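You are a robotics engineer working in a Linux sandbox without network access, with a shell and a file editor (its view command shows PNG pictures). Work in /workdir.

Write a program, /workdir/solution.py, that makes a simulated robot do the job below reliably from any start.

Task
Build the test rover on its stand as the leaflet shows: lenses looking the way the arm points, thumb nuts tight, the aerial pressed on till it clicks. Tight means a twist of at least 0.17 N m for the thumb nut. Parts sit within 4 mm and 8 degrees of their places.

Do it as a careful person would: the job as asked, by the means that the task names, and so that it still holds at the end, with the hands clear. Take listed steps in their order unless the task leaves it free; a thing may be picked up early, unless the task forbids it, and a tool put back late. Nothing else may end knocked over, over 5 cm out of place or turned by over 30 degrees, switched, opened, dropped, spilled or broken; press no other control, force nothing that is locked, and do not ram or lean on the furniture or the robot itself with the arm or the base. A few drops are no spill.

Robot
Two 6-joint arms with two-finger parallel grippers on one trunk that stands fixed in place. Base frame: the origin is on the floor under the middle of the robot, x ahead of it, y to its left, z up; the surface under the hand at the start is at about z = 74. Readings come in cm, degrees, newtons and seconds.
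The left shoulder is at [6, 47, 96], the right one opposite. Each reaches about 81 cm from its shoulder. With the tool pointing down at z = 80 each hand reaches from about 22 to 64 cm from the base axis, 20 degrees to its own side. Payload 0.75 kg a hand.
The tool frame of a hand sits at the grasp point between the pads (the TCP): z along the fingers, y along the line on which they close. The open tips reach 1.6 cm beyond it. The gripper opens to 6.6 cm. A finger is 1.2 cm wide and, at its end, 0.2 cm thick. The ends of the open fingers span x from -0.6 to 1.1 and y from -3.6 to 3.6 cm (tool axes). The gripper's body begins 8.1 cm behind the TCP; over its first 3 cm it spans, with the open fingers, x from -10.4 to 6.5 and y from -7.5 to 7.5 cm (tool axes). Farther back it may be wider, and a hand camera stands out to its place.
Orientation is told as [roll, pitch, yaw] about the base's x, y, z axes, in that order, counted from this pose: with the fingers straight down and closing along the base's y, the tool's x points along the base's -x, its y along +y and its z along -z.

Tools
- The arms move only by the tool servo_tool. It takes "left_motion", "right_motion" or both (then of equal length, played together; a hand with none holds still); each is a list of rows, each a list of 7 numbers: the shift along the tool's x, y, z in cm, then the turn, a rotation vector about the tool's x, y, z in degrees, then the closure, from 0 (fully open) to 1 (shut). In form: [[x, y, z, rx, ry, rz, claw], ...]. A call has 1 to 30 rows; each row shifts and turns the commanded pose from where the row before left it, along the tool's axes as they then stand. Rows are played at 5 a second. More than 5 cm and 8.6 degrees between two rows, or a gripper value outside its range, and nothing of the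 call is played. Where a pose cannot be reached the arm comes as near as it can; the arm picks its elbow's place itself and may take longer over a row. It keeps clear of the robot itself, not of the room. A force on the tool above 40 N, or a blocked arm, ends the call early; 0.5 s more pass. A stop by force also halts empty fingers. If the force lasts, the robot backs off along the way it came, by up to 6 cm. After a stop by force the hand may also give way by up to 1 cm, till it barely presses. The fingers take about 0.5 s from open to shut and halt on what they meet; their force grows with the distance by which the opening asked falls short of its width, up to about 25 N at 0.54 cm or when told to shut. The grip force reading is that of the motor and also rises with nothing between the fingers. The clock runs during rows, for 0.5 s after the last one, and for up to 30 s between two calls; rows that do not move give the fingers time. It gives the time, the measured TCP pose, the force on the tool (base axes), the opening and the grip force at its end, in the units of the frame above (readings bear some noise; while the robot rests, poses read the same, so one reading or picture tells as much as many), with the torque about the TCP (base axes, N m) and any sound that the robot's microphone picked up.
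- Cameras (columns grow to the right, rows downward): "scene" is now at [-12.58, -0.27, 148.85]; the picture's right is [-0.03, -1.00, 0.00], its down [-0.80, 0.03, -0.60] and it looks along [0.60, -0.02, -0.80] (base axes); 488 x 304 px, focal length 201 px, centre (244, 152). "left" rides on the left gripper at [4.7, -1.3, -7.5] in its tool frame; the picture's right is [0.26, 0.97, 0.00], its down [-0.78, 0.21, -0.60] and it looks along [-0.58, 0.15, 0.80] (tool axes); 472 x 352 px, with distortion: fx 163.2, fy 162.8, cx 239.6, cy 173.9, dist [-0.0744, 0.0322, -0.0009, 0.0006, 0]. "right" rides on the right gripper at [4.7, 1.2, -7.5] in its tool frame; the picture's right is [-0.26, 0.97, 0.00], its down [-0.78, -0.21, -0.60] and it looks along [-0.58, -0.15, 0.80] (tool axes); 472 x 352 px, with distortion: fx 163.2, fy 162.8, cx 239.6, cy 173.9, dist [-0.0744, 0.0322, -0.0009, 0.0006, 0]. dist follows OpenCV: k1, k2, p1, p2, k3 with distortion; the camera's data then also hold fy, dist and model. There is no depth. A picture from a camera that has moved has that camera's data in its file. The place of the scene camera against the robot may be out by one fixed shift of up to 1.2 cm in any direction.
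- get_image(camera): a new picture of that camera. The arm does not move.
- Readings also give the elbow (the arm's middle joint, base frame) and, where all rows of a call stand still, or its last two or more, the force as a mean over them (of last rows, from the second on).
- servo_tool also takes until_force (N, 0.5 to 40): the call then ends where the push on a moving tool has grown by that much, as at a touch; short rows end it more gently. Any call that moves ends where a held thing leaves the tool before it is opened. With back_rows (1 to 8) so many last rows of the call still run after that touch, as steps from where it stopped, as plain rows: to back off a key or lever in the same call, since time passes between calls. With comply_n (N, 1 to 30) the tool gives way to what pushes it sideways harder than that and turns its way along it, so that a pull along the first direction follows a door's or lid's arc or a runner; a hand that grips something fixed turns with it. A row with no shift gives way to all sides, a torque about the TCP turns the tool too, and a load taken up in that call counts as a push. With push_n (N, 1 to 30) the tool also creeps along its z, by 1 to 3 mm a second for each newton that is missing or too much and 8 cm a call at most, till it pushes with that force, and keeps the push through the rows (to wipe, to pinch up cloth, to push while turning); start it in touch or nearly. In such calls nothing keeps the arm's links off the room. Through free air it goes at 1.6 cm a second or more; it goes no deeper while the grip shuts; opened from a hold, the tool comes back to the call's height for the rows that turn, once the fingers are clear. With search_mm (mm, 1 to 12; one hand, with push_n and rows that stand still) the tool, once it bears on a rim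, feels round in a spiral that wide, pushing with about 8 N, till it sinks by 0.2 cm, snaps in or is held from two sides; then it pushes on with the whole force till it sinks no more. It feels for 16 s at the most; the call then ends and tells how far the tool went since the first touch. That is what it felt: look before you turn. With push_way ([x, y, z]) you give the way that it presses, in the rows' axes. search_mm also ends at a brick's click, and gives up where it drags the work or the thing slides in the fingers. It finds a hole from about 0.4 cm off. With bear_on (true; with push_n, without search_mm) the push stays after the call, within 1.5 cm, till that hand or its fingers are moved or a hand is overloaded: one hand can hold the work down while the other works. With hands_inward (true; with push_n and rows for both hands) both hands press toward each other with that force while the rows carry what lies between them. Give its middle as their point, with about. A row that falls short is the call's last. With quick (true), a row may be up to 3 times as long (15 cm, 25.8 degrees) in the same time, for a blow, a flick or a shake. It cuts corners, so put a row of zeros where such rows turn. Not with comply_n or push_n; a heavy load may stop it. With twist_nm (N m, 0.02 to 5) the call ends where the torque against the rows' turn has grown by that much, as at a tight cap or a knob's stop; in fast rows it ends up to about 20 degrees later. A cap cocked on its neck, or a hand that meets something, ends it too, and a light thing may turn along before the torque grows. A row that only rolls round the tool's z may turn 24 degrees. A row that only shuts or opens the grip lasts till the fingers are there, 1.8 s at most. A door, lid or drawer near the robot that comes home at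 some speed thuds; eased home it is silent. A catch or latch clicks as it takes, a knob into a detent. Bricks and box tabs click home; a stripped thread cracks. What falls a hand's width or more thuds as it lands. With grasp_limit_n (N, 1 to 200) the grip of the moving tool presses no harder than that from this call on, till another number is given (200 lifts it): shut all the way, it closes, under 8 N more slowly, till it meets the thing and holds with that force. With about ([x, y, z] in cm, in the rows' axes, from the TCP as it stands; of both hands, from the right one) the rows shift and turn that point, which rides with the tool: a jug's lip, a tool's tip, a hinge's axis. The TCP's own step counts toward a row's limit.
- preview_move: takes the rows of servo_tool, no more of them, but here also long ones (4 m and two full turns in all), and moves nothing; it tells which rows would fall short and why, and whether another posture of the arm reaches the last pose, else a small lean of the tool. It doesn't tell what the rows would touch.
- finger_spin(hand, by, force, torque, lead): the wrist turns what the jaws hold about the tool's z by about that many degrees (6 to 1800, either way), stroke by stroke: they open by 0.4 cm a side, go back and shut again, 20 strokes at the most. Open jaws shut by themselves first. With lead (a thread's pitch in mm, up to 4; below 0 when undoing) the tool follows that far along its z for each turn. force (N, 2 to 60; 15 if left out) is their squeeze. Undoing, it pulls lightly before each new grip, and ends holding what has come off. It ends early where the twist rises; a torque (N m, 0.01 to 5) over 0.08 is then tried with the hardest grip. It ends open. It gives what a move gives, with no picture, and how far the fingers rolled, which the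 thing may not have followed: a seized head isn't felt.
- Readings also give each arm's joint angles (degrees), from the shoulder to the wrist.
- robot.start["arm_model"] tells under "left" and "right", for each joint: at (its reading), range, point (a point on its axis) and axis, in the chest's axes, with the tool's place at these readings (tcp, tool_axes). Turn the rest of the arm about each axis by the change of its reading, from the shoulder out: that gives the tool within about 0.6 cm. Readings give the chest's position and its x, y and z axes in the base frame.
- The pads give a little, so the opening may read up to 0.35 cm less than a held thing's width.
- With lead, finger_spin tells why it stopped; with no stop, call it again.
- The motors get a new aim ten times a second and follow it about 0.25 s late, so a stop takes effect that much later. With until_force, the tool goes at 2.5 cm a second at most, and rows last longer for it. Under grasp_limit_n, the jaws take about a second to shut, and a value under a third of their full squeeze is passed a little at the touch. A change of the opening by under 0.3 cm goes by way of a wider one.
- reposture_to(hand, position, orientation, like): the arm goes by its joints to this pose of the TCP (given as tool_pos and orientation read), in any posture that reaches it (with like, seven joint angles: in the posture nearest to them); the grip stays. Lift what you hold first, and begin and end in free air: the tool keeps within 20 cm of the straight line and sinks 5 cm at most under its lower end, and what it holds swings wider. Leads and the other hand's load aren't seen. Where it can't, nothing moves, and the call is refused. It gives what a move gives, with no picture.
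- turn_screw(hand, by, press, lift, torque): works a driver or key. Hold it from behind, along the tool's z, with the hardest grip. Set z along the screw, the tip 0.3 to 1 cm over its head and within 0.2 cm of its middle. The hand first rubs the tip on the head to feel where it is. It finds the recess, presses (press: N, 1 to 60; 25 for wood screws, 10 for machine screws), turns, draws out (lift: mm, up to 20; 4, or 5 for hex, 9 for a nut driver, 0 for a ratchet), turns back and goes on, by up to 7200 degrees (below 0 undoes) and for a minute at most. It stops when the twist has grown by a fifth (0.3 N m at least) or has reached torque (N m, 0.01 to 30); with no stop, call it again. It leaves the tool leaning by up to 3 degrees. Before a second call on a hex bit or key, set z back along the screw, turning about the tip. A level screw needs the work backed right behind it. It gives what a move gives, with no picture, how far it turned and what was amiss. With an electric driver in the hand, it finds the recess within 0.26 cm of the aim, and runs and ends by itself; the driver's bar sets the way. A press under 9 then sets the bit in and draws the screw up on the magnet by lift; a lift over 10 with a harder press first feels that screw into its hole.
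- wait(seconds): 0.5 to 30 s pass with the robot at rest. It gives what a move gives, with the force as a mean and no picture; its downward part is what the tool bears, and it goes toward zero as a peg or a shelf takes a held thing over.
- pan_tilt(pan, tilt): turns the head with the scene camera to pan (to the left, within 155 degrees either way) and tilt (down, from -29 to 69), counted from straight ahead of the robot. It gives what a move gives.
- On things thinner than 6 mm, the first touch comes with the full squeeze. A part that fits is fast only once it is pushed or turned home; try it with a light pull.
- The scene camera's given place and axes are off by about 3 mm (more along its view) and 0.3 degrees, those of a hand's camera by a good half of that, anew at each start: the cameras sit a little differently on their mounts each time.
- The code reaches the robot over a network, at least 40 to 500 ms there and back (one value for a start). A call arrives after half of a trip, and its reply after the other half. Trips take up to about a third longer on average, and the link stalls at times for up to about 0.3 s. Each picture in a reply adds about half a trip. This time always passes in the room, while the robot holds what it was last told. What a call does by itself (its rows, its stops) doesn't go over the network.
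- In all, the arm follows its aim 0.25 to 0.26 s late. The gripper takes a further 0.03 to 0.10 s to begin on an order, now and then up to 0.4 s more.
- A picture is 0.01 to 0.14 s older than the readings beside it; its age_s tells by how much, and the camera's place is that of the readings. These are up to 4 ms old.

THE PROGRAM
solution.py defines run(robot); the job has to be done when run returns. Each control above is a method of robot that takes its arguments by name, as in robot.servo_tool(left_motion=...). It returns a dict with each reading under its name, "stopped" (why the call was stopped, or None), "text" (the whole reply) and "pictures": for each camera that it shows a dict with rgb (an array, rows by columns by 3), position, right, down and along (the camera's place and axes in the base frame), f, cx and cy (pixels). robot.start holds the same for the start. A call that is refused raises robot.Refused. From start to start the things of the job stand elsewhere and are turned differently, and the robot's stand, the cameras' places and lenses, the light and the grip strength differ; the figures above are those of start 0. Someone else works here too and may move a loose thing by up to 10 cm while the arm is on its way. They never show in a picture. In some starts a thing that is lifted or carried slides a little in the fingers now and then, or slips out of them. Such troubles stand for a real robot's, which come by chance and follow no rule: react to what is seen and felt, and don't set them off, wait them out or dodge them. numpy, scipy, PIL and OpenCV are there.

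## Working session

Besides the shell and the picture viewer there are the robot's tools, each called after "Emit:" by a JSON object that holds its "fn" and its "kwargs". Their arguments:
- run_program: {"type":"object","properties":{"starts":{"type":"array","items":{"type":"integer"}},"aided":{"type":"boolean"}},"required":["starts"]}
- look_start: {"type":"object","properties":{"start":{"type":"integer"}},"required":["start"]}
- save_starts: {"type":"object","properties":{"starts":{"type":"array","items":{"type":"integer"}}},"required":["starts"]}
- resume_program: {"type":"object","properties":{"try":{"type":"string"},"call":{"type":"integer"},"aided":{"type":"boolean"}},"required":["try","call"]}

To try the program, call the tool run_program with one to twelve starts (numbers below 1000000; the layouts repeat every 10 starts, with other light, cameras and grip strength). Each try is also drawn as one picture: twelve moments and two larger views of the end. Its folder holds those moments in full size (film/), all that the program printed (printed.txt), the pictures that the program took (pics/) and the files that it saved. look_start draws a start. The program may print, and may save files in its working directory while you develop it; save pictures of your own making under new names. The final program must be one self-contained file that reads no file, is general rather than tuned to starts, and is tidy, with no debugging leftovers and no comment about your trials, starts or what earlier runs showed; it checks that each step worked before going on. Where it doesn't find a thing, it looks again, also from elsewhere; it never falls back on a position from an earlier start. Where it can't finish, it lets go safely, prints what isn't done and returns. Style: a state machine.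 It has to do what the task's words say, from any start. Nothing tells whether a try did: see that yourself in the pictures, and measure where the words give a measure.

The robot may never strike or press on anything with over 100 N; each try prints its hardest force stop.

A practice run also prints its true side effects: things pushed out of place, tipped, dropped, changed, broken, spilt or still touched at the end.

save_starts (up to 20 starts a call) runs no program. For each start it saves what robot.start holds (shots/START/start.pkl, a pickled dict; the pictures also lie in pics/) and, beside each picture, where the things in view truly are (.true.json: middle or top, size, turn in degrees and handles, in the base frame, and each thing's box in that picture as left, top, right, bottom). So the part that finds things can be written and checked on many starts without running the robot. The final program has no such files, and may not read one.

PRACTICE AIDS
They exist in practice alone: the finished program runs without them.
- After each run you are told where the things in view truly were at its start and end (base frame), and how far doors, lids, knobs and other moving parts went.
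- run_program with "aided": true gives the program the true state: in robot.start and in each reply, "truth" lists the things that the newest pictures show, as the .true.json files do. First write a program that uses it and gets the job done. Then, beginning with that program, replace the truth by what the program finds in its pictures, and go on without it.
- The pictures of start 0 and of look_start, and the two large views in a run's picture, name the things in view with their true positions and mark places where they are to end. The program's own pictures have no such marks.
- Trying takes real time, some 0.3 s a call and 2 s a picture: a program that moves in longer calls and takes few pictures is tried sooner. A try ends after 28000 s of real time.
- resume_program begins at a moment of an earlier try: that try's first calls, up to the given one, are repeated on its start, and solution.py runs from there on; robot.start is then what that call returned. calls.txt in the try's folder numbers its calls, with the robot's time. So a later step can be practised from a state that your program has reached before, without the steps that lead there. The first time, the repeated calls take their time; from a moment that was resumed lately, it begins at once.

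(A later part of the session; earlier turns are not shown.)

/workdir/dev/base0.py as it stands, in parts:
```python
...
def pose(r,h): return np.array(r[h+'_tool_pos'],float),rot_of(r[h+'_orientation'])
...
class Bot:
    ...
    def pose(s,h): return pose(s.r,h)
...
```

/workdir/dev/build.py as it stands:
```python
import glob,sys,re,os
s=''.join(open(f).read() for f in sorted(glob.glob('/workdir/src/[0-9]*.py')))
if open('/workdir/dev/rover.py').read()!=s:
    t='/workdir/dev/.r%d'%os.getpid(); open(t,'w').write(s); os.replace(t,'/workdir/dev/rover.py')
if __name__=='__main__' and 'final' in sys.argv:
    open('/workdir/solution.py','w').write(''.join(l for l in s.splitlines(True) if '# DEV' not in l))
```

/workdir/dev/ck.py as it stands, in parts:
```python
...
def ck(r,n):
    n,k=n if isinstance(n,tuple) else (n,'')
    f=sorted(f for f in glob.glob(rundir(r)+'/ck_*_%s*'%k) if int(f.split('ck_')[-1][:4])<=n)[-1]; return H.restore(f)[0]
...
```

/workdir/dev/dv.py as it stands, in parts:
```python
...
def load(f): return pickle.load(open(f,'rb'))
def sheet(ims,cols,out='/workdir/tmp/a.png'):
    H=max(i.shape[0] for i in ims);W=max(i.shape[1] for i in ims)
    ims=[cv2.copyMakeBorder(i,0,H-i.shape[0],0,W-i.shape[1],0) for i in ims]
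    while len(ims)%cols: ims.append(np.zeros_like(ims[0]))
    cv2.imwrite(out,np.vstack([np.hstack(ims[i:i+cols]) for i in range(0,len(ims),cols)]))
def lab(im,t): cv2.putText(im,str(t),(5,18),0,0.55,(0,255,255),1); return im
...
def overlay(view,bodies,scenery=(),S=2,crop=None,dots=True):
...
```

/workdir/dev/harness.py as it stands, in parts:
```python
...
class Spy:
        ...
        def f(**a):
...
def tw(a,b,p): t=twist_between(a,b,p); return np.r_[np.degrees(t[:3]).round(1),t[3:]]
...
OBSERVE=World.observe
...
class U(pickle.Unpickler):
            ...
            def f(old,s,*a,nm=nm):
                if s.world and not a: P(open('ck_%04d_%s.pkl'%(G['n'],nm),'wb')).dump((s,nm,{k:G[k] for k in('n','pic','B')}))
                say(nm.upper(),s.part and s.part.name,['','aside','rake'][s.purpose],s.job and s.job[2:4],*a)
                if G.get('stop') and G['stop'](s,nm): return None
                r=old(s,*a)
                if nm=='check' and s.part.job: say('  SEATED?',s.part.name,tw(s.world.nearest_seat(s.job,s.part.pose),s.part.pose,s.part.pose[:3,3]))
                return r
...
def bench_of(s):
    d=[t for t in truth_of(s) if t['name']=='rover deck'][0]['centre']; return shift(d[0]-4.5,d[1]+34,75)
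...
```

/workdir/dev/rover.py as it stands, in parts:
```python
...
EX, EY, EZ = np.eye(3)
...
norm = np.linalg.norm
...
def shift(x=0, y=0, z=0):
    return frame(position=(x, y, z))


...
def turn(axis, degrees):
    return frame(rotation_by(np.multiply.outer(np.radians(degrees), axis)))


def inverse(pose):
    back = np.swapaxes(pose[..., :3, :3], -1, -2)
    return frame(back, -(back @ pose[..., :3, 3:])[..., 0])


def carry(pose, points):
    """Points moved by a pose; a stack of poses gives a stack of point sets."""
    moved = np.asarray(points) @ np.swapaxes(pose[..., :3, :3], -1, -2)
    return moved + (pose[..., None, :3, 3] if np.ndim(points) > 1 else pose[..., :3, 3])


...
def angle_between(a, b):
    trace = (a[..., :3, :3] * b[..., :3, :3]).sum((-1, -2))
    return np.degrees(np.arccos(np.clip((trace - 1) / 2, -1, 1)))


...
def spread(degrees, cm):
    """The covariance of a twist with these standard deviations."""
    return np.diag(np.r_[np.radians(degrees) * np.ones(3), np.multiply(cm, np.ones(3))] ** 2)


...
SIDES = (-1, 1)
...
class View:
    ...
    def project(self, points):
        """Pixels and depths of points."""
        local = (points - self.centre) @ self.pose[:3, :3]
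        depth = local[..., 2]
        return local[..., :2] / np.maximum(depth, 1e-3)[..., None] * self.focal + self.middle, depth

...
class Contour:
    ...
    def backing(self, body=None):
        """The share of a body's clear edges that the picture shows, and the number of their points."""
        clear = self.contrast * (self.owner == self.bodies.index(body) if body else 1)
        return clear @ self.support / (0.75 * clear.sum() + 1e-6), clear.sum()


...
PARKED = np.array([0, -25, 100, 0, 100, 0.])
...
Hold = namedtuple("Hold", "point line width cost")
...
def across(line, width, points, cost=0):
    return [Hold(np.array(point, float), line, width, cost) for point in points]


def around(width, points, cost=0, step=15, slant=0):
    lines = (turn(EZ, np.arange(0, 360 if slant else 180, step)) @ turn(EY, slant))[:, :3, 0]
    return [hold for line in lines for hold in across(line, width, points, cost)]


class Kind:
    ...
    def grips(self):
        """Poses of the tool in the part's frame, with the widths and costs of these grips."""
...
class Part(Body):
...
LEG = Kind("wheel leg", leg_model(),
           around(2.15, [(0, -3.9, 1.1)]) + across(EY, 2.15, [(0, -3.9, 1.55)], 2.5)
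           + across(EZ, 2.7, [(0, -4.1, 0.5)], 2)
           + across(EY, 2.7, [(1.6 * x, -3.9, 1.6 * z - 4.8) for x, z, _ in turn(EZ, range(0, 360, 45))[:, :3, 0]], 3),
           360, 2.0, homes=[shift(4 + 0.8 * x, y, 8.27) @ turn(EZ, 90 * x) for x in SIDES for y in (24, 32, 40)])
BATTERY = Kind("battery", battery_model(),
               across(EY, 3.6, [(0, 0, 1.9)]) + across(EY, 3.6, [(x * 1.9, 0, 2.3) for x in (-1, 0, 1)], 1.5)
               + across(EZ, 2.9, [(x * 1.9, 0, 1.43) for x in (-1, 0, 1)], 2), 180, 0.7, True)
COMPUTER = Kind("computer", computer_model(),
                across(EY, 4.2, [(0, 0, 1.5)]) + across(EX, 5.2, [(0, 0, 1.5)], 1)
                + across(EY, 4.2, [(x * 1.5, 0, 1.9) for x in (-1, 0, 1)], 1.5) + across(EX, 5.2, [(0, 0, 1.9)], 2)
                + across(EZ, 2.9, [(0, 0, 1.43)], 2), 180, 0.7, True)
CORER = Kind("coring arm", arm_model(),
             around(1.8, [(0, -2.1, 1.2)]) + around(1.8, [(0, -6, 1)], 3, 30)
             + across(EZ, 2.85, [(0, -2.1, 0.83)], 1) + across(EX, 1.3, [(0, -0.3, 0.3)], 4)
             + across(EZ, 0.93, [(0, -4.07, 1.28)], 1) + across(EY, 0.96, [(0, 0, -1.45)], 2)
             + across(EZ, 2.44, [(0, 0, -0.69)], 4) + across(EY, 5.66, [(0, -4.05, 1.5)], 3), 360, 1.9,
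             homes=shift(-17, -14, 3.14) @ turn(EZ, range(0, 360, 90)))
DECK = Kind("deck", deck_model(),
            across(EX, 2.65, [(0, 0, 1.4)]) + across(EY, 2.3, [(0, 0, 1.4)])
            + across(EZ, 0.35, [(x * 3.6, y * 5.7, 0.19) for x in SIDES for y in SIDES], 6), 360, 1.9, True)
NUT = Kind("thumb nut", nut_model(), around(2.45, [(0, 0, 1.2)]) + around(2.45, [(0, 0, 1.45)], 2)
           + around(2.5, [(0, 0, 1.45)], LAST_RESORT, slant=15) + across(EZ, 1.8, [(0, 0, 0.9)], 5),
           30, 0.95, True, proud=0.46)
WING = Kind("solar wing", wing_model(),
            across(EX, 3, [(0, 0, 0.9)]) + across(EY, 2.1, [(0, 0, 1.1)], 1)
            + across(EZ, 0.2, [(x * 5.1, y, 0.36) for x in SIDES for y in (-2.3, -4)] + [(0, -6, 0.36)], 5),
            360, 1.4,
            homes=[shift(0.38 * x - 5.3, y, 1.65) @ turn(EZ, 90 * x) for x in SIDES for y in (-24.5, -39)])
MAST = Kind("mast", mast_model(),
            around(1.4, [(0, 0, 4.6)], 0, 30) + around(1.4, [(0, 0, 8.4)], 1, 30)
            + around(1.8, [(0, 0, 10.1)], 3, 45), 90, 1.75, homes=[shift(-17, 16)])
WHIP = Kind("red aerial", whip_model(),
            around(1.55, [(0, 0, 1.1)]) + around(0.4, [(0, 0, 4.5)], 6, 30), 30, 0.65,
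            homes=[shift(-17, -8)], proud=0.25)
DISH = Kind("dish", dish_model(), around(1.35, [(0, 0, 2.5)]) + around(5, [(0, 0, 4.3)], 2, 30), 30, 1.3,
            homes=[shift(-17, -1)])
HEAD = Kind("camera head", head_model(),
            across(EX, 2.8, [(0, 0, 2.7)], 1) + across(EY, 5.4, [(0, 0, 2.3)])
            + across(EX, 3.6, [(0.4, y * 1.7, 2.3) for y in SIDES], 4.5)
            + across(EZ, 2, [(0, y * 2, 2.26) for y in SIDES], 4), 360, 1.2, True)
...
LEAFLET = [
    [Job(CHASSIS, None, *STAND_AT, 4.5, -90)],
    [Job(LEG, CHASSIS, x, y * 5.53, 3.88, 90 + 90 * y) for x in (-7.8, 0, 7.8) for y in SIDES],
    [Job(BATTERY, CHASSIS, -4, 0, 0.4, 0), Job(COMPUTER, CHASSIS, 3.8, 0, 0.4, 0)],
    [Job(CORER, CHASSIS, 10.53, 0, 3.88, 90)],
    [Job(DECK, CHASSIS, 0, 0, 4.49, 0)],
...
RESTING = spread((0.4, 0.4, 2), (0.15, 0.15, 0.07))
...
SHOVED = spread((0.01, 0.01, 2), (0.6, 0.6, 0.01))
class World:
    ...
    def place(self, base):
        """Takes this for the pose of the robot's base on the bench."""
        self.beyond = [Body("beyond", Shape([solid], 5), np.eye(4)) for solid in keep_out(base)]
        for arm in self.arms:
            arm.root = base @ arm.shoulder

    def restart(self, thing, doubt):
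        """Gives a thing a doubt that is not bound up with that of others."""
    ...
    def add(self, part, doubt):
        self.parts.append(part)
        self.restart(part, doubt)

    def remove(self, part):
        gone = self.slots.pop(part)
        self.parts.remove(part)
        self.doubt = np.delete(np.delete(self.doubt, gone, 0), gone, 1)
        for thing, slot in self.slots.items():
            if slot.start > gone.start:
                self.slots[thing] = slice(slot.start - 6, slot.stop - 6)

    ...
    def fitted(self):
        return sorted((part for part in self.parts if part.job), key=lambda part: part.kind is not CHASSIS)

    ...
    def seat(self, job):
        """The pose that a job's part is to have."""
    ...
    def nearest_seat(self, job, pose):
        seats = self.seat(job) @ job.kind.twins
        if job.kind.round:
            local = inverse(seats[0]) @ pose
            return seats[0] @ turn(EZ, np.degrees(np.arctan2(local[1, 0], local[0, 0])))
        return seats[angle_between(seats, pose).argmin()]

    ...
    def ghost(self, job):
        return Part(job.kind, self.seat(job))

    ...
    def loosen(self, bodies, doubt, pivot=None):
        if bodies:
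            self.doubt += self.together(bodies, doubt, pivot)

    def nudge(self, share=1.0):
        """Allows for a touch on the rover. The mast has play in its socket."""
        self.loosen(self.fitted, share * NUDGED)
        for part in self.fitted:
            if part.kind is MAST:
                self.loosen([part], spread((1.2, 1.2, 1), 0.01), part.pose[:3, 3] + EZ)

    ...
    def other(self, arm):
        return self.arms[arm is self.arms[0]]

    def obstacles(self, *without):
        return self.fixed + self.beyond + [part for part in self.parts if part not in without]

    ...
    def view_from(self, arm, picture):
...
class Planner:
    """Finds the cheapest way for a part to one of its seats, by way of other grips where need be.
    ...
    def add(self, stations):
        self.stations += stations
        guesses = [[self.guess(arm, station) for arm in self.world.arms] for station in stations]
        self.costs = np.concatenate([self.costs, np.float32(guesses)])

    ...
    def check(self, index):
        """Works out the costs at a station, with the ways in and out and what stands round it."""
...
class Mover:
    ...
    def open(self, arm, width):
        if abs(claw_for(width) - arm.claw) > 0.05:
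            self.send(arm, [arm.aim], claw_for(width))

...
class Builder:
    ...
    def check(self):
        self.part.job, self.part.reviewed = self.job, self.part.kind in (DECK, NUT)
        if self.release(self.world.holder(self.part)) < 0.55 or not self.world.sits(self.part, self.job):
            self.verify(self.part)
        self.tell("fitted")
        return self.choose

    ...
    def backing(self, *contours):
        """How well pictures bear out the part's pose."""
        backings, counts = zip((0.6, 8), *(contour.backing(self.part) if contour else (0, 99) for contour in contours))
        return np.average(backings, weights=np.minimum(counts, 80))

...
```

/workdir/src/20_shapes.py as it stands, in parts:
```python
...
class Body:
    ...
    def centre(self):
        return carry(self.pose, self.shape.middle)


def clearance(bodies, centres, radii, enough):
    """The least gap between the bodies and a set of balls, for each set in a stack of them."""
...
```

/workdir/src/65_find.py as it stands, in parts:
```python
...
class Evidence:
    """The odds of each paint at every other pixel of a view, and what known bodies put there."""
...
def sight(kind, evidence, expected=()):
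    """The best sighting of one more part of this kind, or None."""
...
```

View /workdir/tmp/m209.png

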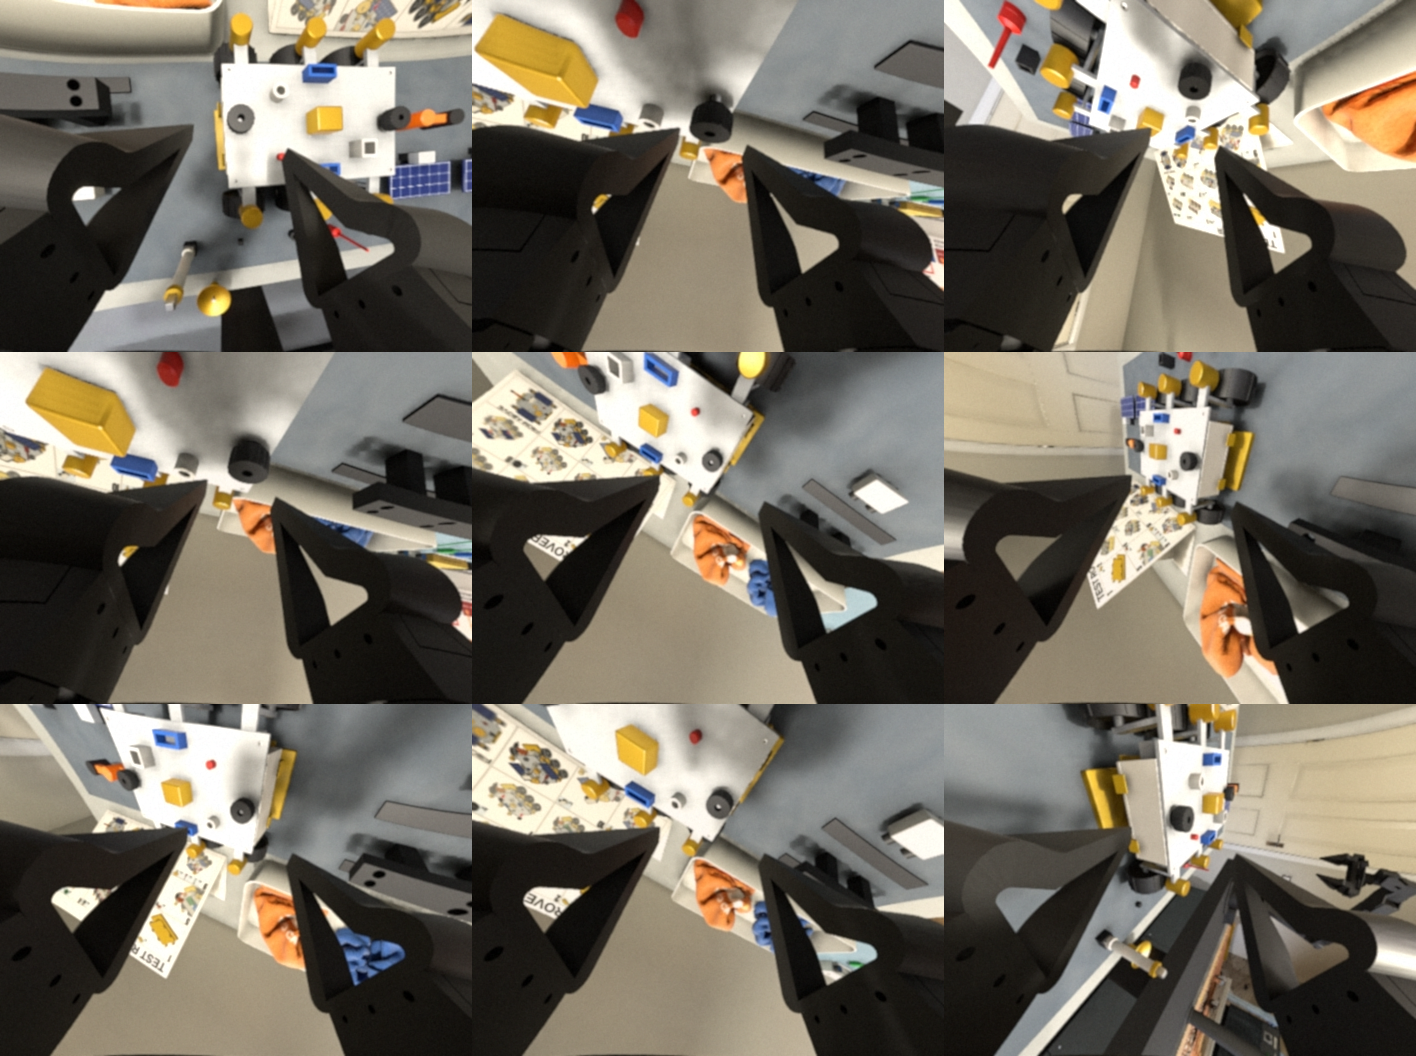

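```bash
cd /workdir/dev; ls ../runs/047_start202/ck_*tighten* | xargs -n1 basename; cat > t7.py <<'E'
from ck import *
import json
from PIL import Image
H.say=lambda *a:None
b=ck('047_start202',(9999,'tighten')); w=b.world
for p in list(w.loose): w.remove(p)
d='/workdir/runs/048_start209/pics/'
def P(f):
    j=json.load(open(f[:-3]+'json')); j['rgb']=np.array(Image.open(f).convert('RGB')); return j
fs=sorted(glob.glob(d+'*.png'),key=lambda f:int(f.split('/')[-1].split('_')[0]))[3:]
L,R=w.arms
for a in w.arms: a.errors[:]=0; w.restart(a,a.DOUBT); a.joints=PARKED.copy(); a.width=6.6
nut=[p for p in w.parts if p.kind is NUT and p.centre[1]>0][0]; ch=w.fitted[0]; deck=[p for p in w.parts if p.kind is DECK][0]
nut.pose=shift(z=0.4)@w.seat(nut.job); w.restart(nut,spread(2,0.15)); w.loosen([w.stand]+w.fitted,SHOVED); w.nudge(3)
ims=[]
def look(i,width=6.6,show=True):
    L.width=width; v=w.view_from(L,P(fs[i])); p0=v.pose; c=H.OBSERVE(w,L,v)
    print(i,fs[i][-13:],c and ('%.2f'%c.backing()[0],'nut %.2f/%d'%c.backing(nut),'deck %.2f/%d'%c.backing(deck),'ch %.2f/%d'%c.backing(ch)),'cam %.1f %.2f'%(angle_between(p0,v.pose),norm(p0[:3,3]-v.centre)),'nut',H.tw(w.nearest_seat(nut.job,nut.pose),nut.pose,nut.pose[:3,3]),'ch',H.tw(w.seat(ch.job),ch.pose,ch.pose[:3,3]),'stand',H.tw(np.eye(4),w.stand.pose,np.zeros(3))[2:5],'deck',H.tw(w.seat(deck.job),deck.pose,deck.pose[:3,3]))
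    if show: ims.append(lab(overlay(v,w.fixed+w.parts,S=min(8,400/(2*5*v.focal/abs(v.project(nut.centre)[1]))),crop=(nut.centre,5,400),dots=True),str(i)))
for k in range(3): look(254,show=k==2); w.restart(L,L.DOUBT/(1+3*k)) if k<2 else 0
look(255,4.2)
w.loosen([nut], spread(0, (0, 0, 0.4))); w.nudge()
look(256,4.2); look(257,4.2)
for i in range(258,264): look(i)
sheet(ims,4)
E
./py t7.py; grep -n "def sheet" -A6 dv.py
```

```text
ck_1150_tighten.pkl
ck_1388_tighten.pkl
254 1059_left.png ('0.85', 'nut 0.97/66', 'deck 0.88/242', 'ch 0.93/46') cam 0.9 0.83 nut [-0.2  -0.4   0.    0.11 -0.06  0.38] ch [-0.3  -0.1  -1.2  -0.05 -0.05 -0.04] stand [ 0.1  -0.06 -0.01] deck [ 0.2   0.   -0.1  -0.06  0.02  0.07]
254 1059_left.png ('0.86', 'nut 0.97/67', 'deck 0.88/243', 'ch 0.92/47') cam 0.1 0.02 nut [-0.4  -0.6   0.    0.12 -0.06  0.37] ch [-0.3  -0.1  -1.3  -0.06 -0.06 -0.05] stand [ 0.2  -0.04 -0.01] deck [ 0.2   0.   -0.1  -0.06  0.01  0.07]
254 1059_left.png ('0.86', 'nut 0.97/68', 'deck 0.89/239', 'ch 0.92/47') cam 0.0 0.01 nut [-0.6  -0.7   0.    0.12 -0.07  0.38] ch [-0.3  -0.1  -1.3  -0.05 -0.06 -0.06] stand [ 0.2  -0.04 -0.01] deck [ 0.2   0.   -0.1  -0.07  0.01  0.08]
255 1063_left.png ('0.87', 'nut 0.88/80', 'deck 0.86/149', 'ch 0.00/0') cam 0.1 0.12 nut [-0.1   0.   -0.    0.05 -0.    0.65] ch [-0.3  -0.1  -1.3  -0.05 -0.06 -0.06] stand [ 0.2  -0.04 -0.02] deck [ 0.2   0.   -0.1  -0.07  0.01  0.08]
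256 1262_left.png ('0.86', 'nut 0.93/76', 'deck 0.90/160', 'ch 0.77/14') cam 0.4 0.13 nut [ 0.3   0.3  -0.    0.04  0.    0.02] ch [-0.4  -0.   -0.5  -0.11  0.04 -0.06] stand [ 0.2  -0.04 -0.02] deck [ 0.2   0.   -0.1  -0.07  0.    0.08]
257 1265_left.png ('0.88', 'nut 0.94/71', 'deck 0.87/144', 'ch 0.00/0') cam 0.1 0.10 nut [ 0.3   0.8  -0.    0.03  0.02  0.06] ch [-0.3  -0.   -0.4  -0.11  0.02 -0.06] stand [ 0.1  -0.06 -0.02] deck [ 0.2   0.1  -0.1  -0.07 -0.    0.08]
258 1268_left.png ('0.85', 'nut 0.94/52', 'deck 0.85/183', 'ch 0.84/43') cam 0.1 0.04 nut [ 0.3   0.8  -0.    0.03  0.02  0.05] ch [-0.3  -0.1   0.1   0.01 -0.01 -0.05] stand [-0.3  -0.16 -0.01] deck [ 0.2   0.1  -0.1  -0.07 -0.    0.08]
259 1270_left.png ('0.82', 'nut 0.91/47', 'deck 0.90/159', 'ch 0.80/41') cam 0.3 0.14 nut [ 0.5   0.8  -0.    0.03  0.02  0.07] ch [-0.4  -0.2   0.    0.01 -0.01 -0.06] stand [-0.3  -0.16 -0.01] deck [ 0.2   0.1  -0.1  -0.07 -0.01  0.09]
260 1272_left.png ('0.87', 'nut 0.93/62', 'deck 0.89/229', 'ch 0.80/67') cam 0.2 0.07 nut [ 0.4   0.9  -0.    0.03  0.02  0.06] ch [-0.4  -0.2   0.1   0.03 -0.02 -0.07] stand [-0.3  -0.16 -0.01] deck [ 0.2   0.1  -0.1  -0.08 -0.01  0.09]
261 1274_left.png ('0.88', 'nut 0.96/63', 'deck 0.86/177', 'ch 0.85/35') cam 0.2 0.10 nut [ 0.4   0.8  -0.    0.03  0.02  0.05] ch [-0.4  -0.2   0.2   0.04 -0.03 -0.08] stand [-0.3  -0.17 -0.01] deck [ 0.2   0.1  -0.1  -0.08 -0.01  0.09]
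262 1276_left.png ('0.81', 'nut 0.93/56', 'deck 0.90/151', 'ch 0.85/35') cam 0.2 0.09 nut [ 0.5   0.7  -0.    0.02  0.02  0.06] ch [-0.4  -0.2   0.1   0.04 -0.03 -0.08] stand [-0.3  -0.16 -0.01] deck [ 0.3   0.1  -0.1  -0.08 -0.01  0.1 ]
263 1278_left.png ('0.86', 'nut 0.89/68', 'deck 0.89/169', 'ch 0.84/34') cam 0.1 0.05 nut [ 0.4   0.7  -0.    0.03  0.02  0.06] ch [-0.3  -0.2   0.1   0.04 -0.02 -0.08] stand [-0.3  -0.16 -0.01] deck [ 0.2   0.1  -0.1  -0.08 -0.02  0.1 ]
9:def sheet(ims,cols,out='/workdir/tmp/a.png'):
10-    H=max(i.shape[0] for i in ims);W=max(i.shape[1] for i in ims)
11-    ims=[cv2.copyMakeBorder(i,0,H-i.shape[0],0,W-i.shape[1],0) for i in ims]
12-    while len(ims)%cols: ims.append(np.zeros_like(ims[0]))
13-    cv2.imwrite(out,np.vstack([np.hstack(ims[i:i+cols]) for i in range(0,len(ims),cols)]))
14-def lab(im,t): cv2.putText(im,str(t),(5,18),0,0.55,(0,255,255),1); return im
15-def gam(im,g=0.75): return (255*(im/255.)**g).astype(np.uint8)
```

```bash
cd /workdir/dev; grep -h "NUT at" ../runs/04[3-7]*/printed.txt | cut -c1-90 | tail -60 | awk '{$1="";$2="";$3="";printf "%s;",$0}'; echo; cat >> t7.py <<'E'
w.remove(nut)
for start in (260,263,266,269,272):
  for z in (0,0.65):
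    ev=[]
    for i in range(start,start+3):
        a=L if 'left' in fs[i] else R; o=w.other(a); o.joints=PARKED.copy(); a.width=6.6; v=w.view_from(a,P(fs[i])); c=H.OBSERVE(w,a,v)
        if c: ev.append(Evidence(v,w.obstacles()))
    s=sight(NUT,ev,[shift(z=z)@w.seat(nut.job)])
    print(start,z,len(ev),s and (s.sure,round(s.backing,2),H.tw(w.nearest_seat(nut.job,s.pose),s.pose,s.pose[:3,3]),s.pose[2,2].round(2)))
E
./py t7.py | tail -10; sed -n 175,300p ../src/65_find.py
```

```text
   NUT at [ 0.02 -0.02 -0.14] 3168 0 False;   NUT at [-0.01 -0.01 -0.09] 3126 0 False;   NUT at [-0.02 -0.02 -0.09] 3144 0 True;   NUT at [ 0.06 -0.03 -0.02] 2190 3 True;   NUT at [ 0.04 -0.02 0.02] 2256 3 True;   NUT at [0.01 0. 0.08] 2484 3 True;   NUT at [ 0.02 -0.03 -0.06] 2268 3 True;   NUT at [-0.03 -0.01 -0.02] 3156 0 True;   NUT at [-0.01 0.01 -0.04] 2760 [0, 0, 0, 0.17] True;   NUT at [ 0.04 -0.01 -0.01] 2388 [0, 0, 0, 0] False;   NUT at [ 0.03 -0.01 0.01] 432 [0, 0, 0, 0] False;   NUT at [ 0.03 -0.01 -0. ] 318 [0, 0.17, 0, 0] True;   NUT at [ 0.02 -0.03 -0.01] 2298 [0.20087999999999998, 0.20274, 0.2077;   NUT at [ 0.04 -0.07 -0.05] 2346 [0.20584000000000002, 0.20274, 0.2021;   NUT at [-0.01 -0.01 0.03] 2196 [0.19902, 0.19902, 0.19592] True;   NUT at [-0.04 -0.05 0.04] 2250 [0.19902, 0.19654, 0.19902] True;   NUT at [ 0.02 -0.01 -0.01] 2232 [0.20274, 0.20584000000000002, 0.2039;   NUT at [-0.02 -0.02 -0.02] 2238 [0.20149999999999998, 0.20522, 0.2070;   NUT at [ 0.03 -0.04 -0.04] 2226 [0.2046, 0.20274, 0.20522] True;   NUT at [-0.01 0.02 0.06] 2196 [0.20335999999999999, 0.2046, 0.20832;   NUT at [ 0.03 -0.03 -0.03] 2316 [0.20335999999999999, 0.2058400000000;   NUT at [ 0.04 -0.07 -0.13] 2430 [0.20584000000000002, 0.20708, 0.2064;   NUT at [ 0.04 0.02 -0.1 ] 2394 [0, 0, 0, 0.17] True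;   NUT at [ 0.01 0.05 -0.08] 2436 [0, 0.17, 0.17, 0.17] True;   NUT at [ 0.02 -0.02 -0.06] 2310 [0, 0.17, 0, 0] True;   NUT at [-0.01 -0.01 -0.05] 3078 [0, 0.17, 0, 0] True;
260 0 3 (np.True_, np.float64(0.9), array([179.9 ,  -0.7 ,   0.8 ,   0.17,   0.04,  -2.06]), np.float64(-1.0))
260 0.65 3 (np.True_, np.float64(0.95), array([-0.6 , -1.  ,  0.  ,  0.06, -0.06,  0.03]), np.float64(1.0))
263 0 3 (np.True_, np.float64(0.84), array([175.5 ,   1.  ,  14.4 ,   0.18,  -0.3 ,  -2.18]), np.float64(-0.98))
263 0.65 3 (np.True_, np.float64(0.83), array([175.7 ,   4.6 ,   2.7 ,   0.22,  -0.32,  -2.12]), np.float64(-1.0))
266 0 3 (np.True_, np.float64(0.89), array([179.2 ,   0.6 ,  -0.6 ,   0.06,   0.14,  -2.07]), np.float64(-1.0))
266 0.65 3 (np.True_, np.float64(0.87), array([176.5 ,  -1.8 ,   1.9 ,   0.08,  -0.2 ,  -2.1 ]), np.float64(-1.0))
269 0 3 (np.True_, np.float64(0.88), array([-178.5 ,    0.1 ,   -1.1 ,    0.12,    0.24,   -2.05]), np.float64(-1.0))
269 0.65 3 (np.True_, np.float64(0.89), array([-176.8 ,    1.  ,   -0.2 ,    0.13,    0.33,   -2.04]), np.float64(-1.0))
272 0 3 (np.True_, np.float64(0.85), array([177.1 ,  -4.  ,  -0.3 ,   0.04,  -0.25,  -2.23]), np.float64(-1.0))
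272 0.65 3 (np.True_, np.float64(0.85), array([177.4 ,  -3.7 ,  -0.1 ,   0.05,  -0.23,  -2.22]), np.float64(-1.0))


def at_rest(kind, pose):
    """The pose near this one in which the part sits in its holder or lies flat, if there is one."""
    centre = carry(pose, kind.shape.middle)
    for home in kind.homes:
        homes = home @ kind.twins
        if norm(carry(home, kind.shape.middle) - centre) < 1 and angle_between(homes, pose).min() < 47:
            return homes[angle_between(homes, pose).argmin()]
    beds, chances = kind.shape.beds
    ups = beds[:, 2, :3] @ pose[:3, :3].T
    for up in ups[(chances > 0.02) & (ups[:, 2] > 0.96)]:
        flat = shift(*centre) @ upright(up) @ shift(*-centre) @ pose
        points = carry(flat, kind.shape.edges)
        lowest, levels = points[:, 2].min(), ground_under(points[points[:, 2] < points[:, 2].min() + 0.1])
        if abs(lowest - levels.max()) < 0.7 and np.mean(levels == levels.max()) > 0.5:
            return shift(z=levels.max() - lowest) @ flat
    return None


def bore_seen(view, pose):
    """From -1 to 1, how well a dark spot shows where a nut's bore would. Its outline is much alike from all sides."""
    facing = unit(view.centre - pose[:3, 3]) @ pose[:3, 2]
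    ring = np.vstack([np.zeros(3), 0.58 * turn(EZ, range(0, 360, 45))[:, :3, 0]]) + 1.8 * (facing > 0) * EZ
    pixels = np.float32([view.project(carry(pose, ring))[0]])
    middle, *tones = cv2.remap(view.tones, pixels, None, cv2.INTER_LINEAR)[0, :, 0]
    return np.clip((sorted(tones)[2] - middle) / 0.05 - 0.4, -1, 1) * np.interp(abs(facing), (0.35, 0.7), (0, 1))


def examine(kind, pose, doubt, evidence):
    """Fits a part's edges from this pose on, and tells how well the pictures bear it out."""
    part = Part(kind, pose)
    fit = Fit([part] + [each.view for each in evidence], block_diag(doubt, *[VIEWED] * len(evidence)))
    for reach, shares, finest in ((7, (1, 0.7, 0.5), 1), (4, (2, 1, 0.5), 0.9), (3, (1, 0), 0.8)):
        contours = [Contour(each.view, [part], each.bodies, reach) for each in evidence]
        fit.settle(contours, shares, finest)
    score, tally, pose = 0, np.zeros(5), part.pose
    shown = [inverse(each.view.pose) @ pose for each in evidence]
    fit.undo()
    for each, contour, local in zip(evidence, contours, shown):
        where, _, paint = each.cast(Part(kind, each.view.pose @ local))
        gain, (backing, count) = each.gains(paint, where).sum(), contour.backing()
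        score += gain + 8 * (contour.support - 0.4) @ (0.4 + 0.6 * contour.contrast)
        if kind is NUT:
            score += len(paint) * bore_seen(each.view, each.view.pose @ local)
        tally += backing * count, count, each.odds[(paint, *where)].sum(), gain, len(paint)
    backing, (odds, gain) = tally[0] / (tally[1] + 3), tally[2:4] / (tally[4] + 5)
    DEV.append((backing, odds, gain, tally[1]))  # DEV
    points, normals, _ = kind.shape.faces
    inside = max(buried(evidence, carry(pose, points - 0.1 * normals)[::10], 0.01),
                 3 * buried(evidence, carry(pose, kind.shape.hull), 0.5))
    sure = (backing > 0.6 and odds > 0.5 - 3 * backing and gain > max(2.4 - 3 * backing, 0) and inside < 0.2
            and tally[1] > 4 * kind.shape.radius)
    return Sighting(score * (1 - inside), sure, backing, pose, fit.doubt[:6, :6], evidence)


def sight(kind, evidence, expected=()):
    """The best sighting of one more part of this kind, or None."""
    found, shape = [], kind.shape

    def clearest(pose):
        merits = [each.quick_scores(shape, pose[None])[0] / norm(each.view.centre - pose[:3, 3]) for each in evidence]
        return [evidence[n] for n in np.argsort(merits)[-3:] if merits[n] > 0]

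    def note(sighting, credit):
        credit *= np.interp(sighting.pose[2, 2], (-1, -0.3, 0.9, 1), (0.92, 1, 1, 1.05))
        points = carry(sighting.pose, shape.edges)
        rests = (within(TABLE_SPAN, points.mean(0)) and clearance(evidence[0].bodies, points, 0, 2) < 1.2
                 and np.mean(points[:, 2] < ground_under(points) - 0.6) < 0.1)
        found.append(sighting._replace(score=credit * sighting.backing * sighting.score * rests,
                                       sure=sighting.sure and rests))

    def consider(poses, views=None):
        for pose in poses:
            some = views or clearest(pose)
            if some:
                note(examine(kind, pose, LOOSE, some), 0.92)
                rest = at_rest(kind, found[-1].pose)
                if rest is not None:
                    note(examine(kind, rest, RESTING, some), 1)

    def turn_about(points, rotations):
        """Considers poses that leave one piece of the part where the best sighting has it."""
        pivots, views = frame(position=points)[:, None], best().evidence
        turned = best().pose @ pivots @ frame(rotations.as_matrix()) @ inverse(pivots)
        consider(likely_poses(kind, turned.reshape(-1, 4, 4), views), views)

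    def best():
        return max(found, key=lambda sighting: (sighting.sure, sighting.score), default=None)

    for home, some in zip(kind.homes, map(clearest, kind.homes)):
        sighting = some and examine(kind, home, RESTING, some)
        if sighting and sighting.sure:
            note(sighting, 1.05)
            if sighting.backing > 0.75:
                return sighting
    for pose in expected:
        consider([pose], clearest(pose) or evidence)
    if kind.round:
        spots = np.mgrid[tuple(slice(*ends, 0.5) for ends in TABLE_SPAN.T)].reshape(2, -1).T
        poses = frame(position=np.c_[spots, ground_under(spots)])
        consider(distinct(kind, poses[np.argsort(-sum(each.quick_scores(shape, poses) for each in evidence))], 4))
    for again in range(3):
        seeds = np.concatenate([each.seeds(kind, 6000 // len(evidence)) for each in evidence])
        for sighting in found if again == 2 else ():
            seeds = seeds[norm(carry(seeds, shape.middle) - carry(sighting.pose, shape.middle), axis=1) > 5]
        consider(likely_poses(kind, seeds, evidence))
        if found and best().sure:
            break
    if found and kind is NUT:
        middle = shift(*carry(best().pose, shape.middle))
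        consider(distinct(kind, middle @ frame(Rotation.create_group("I").as_matrix()) @ shift(*-shape.middle), 30, 25),
                 best().evidence)
        consider([best().pose])
    elif found:
        views, (points, _, paints) = best().evidence, shape.faces
        turn_about(RANDOM.uniform(shape.low, shape.high, (80, 3)), Rotation.create_group("O")[1:])
        for paint in np.unique(paints):
            if best().backing < 0.8:
                turn_about([points[paints == paint].mean(0)], Rotation.random(1200, RANDOM))
        x, y, _ = carry(best().pose, shape.middle)
        standing = frame(position=RANDOM.normal((x, y, -shape.low[2]), (1, 1, 0), (900, 3))) @ turn(EZ, np.arange(900))
        consider(likely_poses(kind, standing @ shift(*-shape.middle[:2]), views)[:2], views)
        consider(flipped(shape, best().pose), views)
    return best()
DEV = []  # DEV
```

```bash
cd /workdir; rm -rf src_048; cp -r src src_048; cd dev; cat > t6.py <<'E'
from ck import *
import multiprocessing as mp
H.say=lambda *a:None
KS={'LEG':LEG,'BATTERY':BATTERY,'COMPUTER':COMPUTER,'CORER':CORER,'WING':WING,'MAST':MAST,'WHIP':WHIP,'DISH':DISH,'HEAD':HEAD,'NUT':NUT}
def setup(lay,kind):
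    b=ck('047_start203',(560,'choose')); w=b.world
    for p in list(w.parts): w.remove(p)
    for a in w.arms: a.errors[:]=0
    w.place(inverse(H.bench_of(lay)))
    for st in LEAFLET:
        stop=any(j.kind is kind for j in st)
        for j in (st[2:] if kind is LEG and stop else [] if stop else st):
            p=w.ghost(j); w.add(p,RESTING); p.job=j; p.fast=True
        if stop: break
    p=Part(kind,np.eye(4)); w.add(p,RESTING)
    return b,w,p
S=12
NEW={'LEG':across(EX,0.98,[(0,0,-1.2)],S)+across(EY,0.98,[(0,0,-1.3)],S)+across(EZ,2.45,[(0,0,-0.76)],S)+across(EX,1.42,[(0,-0.7,0.2)],S)+[Hold(np.array((0,-3.9,-4.8)),l,5.82,S) for l in turn(EY,range(0,180,30))[:,:3,0]],
'BATTERY':across(EY,3.6,[(x*2.4,0,z) for x in SIDES for z in (0.6,2.4)],S)+across(EZ,2.9,[(x*2.4,y*1.2,1.43) for x in SIDES for y in SIDES],S),
'COMPUTER':across(EY,4.2,[(x*1.9,0,z) for x in SIDES for z in (0.6,1.9)],S)+across(EX,5.2,[(0,x*1.4,z) for x in SIDES for z in (0.6,1.9)],S)+across(EZ,2.9,[(x*1.9,y*1.4,1.43) for x in SIDES for y in SIDES],S),
'CORER':across(EX,0.96,[(0,0,-1.3),(0,-4,1.28)],S),
'WING':across(EY,0.6,[(0,0.36,-0.9)],S)+across(EX,2.34,[(0,0.36,-0.9)],S)+across(EZ,3,[(0,0.36,0)],S)+across(EZ,0.2,[(x,-6.2,0.36) for x in (-5.1,-2.5,2.5,5.1)],S),
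'MAST':around(1.4,[(0,0,3.3),(0,0,6.5)],S,30)+around(1.15,[(0,0,1)],S,90)+around(0.86,[(0,0,11)],S,90),
'WHIP':around(0.4,[(0,0,3.3),(0,0,6),(0,0,7.3)],S,30),
'DISH':around(0.86,[(0,0,0.8)],S,30),
'HEAD':around(1.72,[(0,0,0.6)],S,90)+across(EY,5.4,[(x*0.9,0,z) for x in SIDES for z in (1.8,2.8)],S),
'NUT':around(1.6,[(0,0,0.3)],S,30)}
GR={}
for k,v in NEW.items():
    K=KS[k]; old=K.grips; K.holds=v; K.__dict__.pop('grips',None); GR[k]=(old,K.grips); print(k,len(old[0]),len(K.grips[0]))
def one(a):
    k,seed=a; K=KS[k]
    r=np.random.default_rng(seed); lay=seed%10; b,w,p=setup(lay,K)
    beds,ch=K.shape.beds; ch=ch*(ch>0.01); i=r.choice(len(ch),p=ch/ch.sum()); bed=beds[i]
    for _ in range(1000):
        c=r.uniform((-20,-36),(13,40 if K is LEG else 22))
        pose=shift(*c)@turn(EZ,r.uniform(0,360))@shift(*-carry(bed,K.shape.middle)[:2])@bed
        if clearance(w.obstacles(p)[1:],carry(shift(z=0.45)@pose,K.shape.edges),0,1)>0.0: break
    p.pose=pose; p.dead_ends=3; out=[]
    for g in GR[k]:
        if not len(g[0]): out.append(np.inf); continue
        K.__dict__['grips']=g; P=Planner(w,p); P.check(0); out.append(float((P.costs[0]+P.grip_costs).min()))
    return lay,i,c,out
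with mp.Pool(2) as pool:
  for k in NEW:
    R=pool.map(one,[(k,s) for s in range(200)]); A=np.array([r[3] for r in R])
    print(k,'old inf %.3f >25 %.3f  new inf %.3f >25 %.3f'%(np.isinf(A[:,0]).mean(),(A[:,0]>25).mean(),np.isinf(A).all(1).mean(),(A>25).all(1).mean()),[(r[0],*r[2].round().astype(int).tolist()) for r in R if np.isinf(r[3]).all()][:14],flush=True)
E
time ./py t6.py
```

```text
LEG 960 1375
BATTERY 1460 1788
COMPUTER 2016 3216
CORER 1044 141
WING 872 993
MAST 2056 740
WHIP 4080 1524
DISH 1776 96
HEAD 1026 1184
NUT 6624 0
LEG old inf 0.055 >25 0.070  new inf 0.010 >25 0.015 [(7, 10, 23), (9, 8, 21)]
BATTERY old inf 0.065 >25 0.070  new inf 0.050 >25 0.050 [(8, 13, -18), (2, 3, 20), (4, 6, 16), (5, -3, -14), (6, 13, 4), (9, 11, -22), (6, 9, 20), (4, 6, 20), (8, 9, -16), (2, 6, -19)]
COMPUTER old inf 0.050 >25 0.050  new inf 0.020 >25 0.035 [(8, 12, 4), (6, 13, 4), (4, 6, 20), (4, 7, 18)]
CORER old inf 0.030 >25 0.045  new inf 0.030 >25 0.045 [(9, 4, 17), (4, 6, 16), (0, 13, -13), (2, 3, 18), (6, 9, 20), (1, 6, 3)]
WING old inf 0.170 >25 0.195  new inf 0.050 >25 0.060 [(9, 4, 17), (2, 3, 20), (0, 3, 19), (4, 6, 16), (5, 1, 13), (8, 8, -32), (4, 6, 20), (9, 13, -14), (7, 7, 17), (9, 11, 20)]
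MAST old inf 0.045 >25 0.075  new inf 0.045 >25 0.075 [(2, 5, 9), (4, -3, 3), (6, 13, 4), (8, 10, -6), (2, 8, 10), (2, 11, 20), (3, 12, -7), (0, 12, 14), (3, 10, 4)]
WHIP old inf 0.110 >25 0.225  new inf 0.095 >25 0.225 [(7, 10, 9), (8, 9, 8), (8, -12, 6), (0, -12, 2), (8, 12, 4), (8, -8, -3), (2, 8, 10), (4, 6, 20), (2, 7, 7), (3, 12, -7), (0, 11, 10), (1, -8, 5), (2, 10, -2), (4, 7, 18)]
DISH old inf 0.050 >25 0.070  new inf 0.050 >25 0.070 [(0, 3, 19), (8, 8, 3), (6, 13, 4), (8, -8, -3), (4, 6, 20), (2, 13, -1), (3, 12, -7), (8, 5, 21), (1, 7, -4), (8, 13, 2)]
HEAD old inf 0.060 >25 0.070  new inf 0.035 >25 0.055 [(4, -7, -3), (4, 6, 16), (5, 1, 13), (9, 0, -13), (5, -3, -14), (8, 5, 21), (4, 7, 18)]
NUT old inf 0.105 >25 0.125  new inf 0.105 >25 0.125 [(4, -7, -3), (0, 8, -4), (1, 5, 3), (8, 12, 4), (6, 13, 4), (9, 5, 6), (1, 10, 12), (4, 6, 6), (9, 4, 12), (2, 11, 20), (8, 6, -3), (3, 12, -7), (7, 6, 1), (8, 6, -1)]
real	1m51.892s
user	3m23.297s
sys	0m8.162s
```

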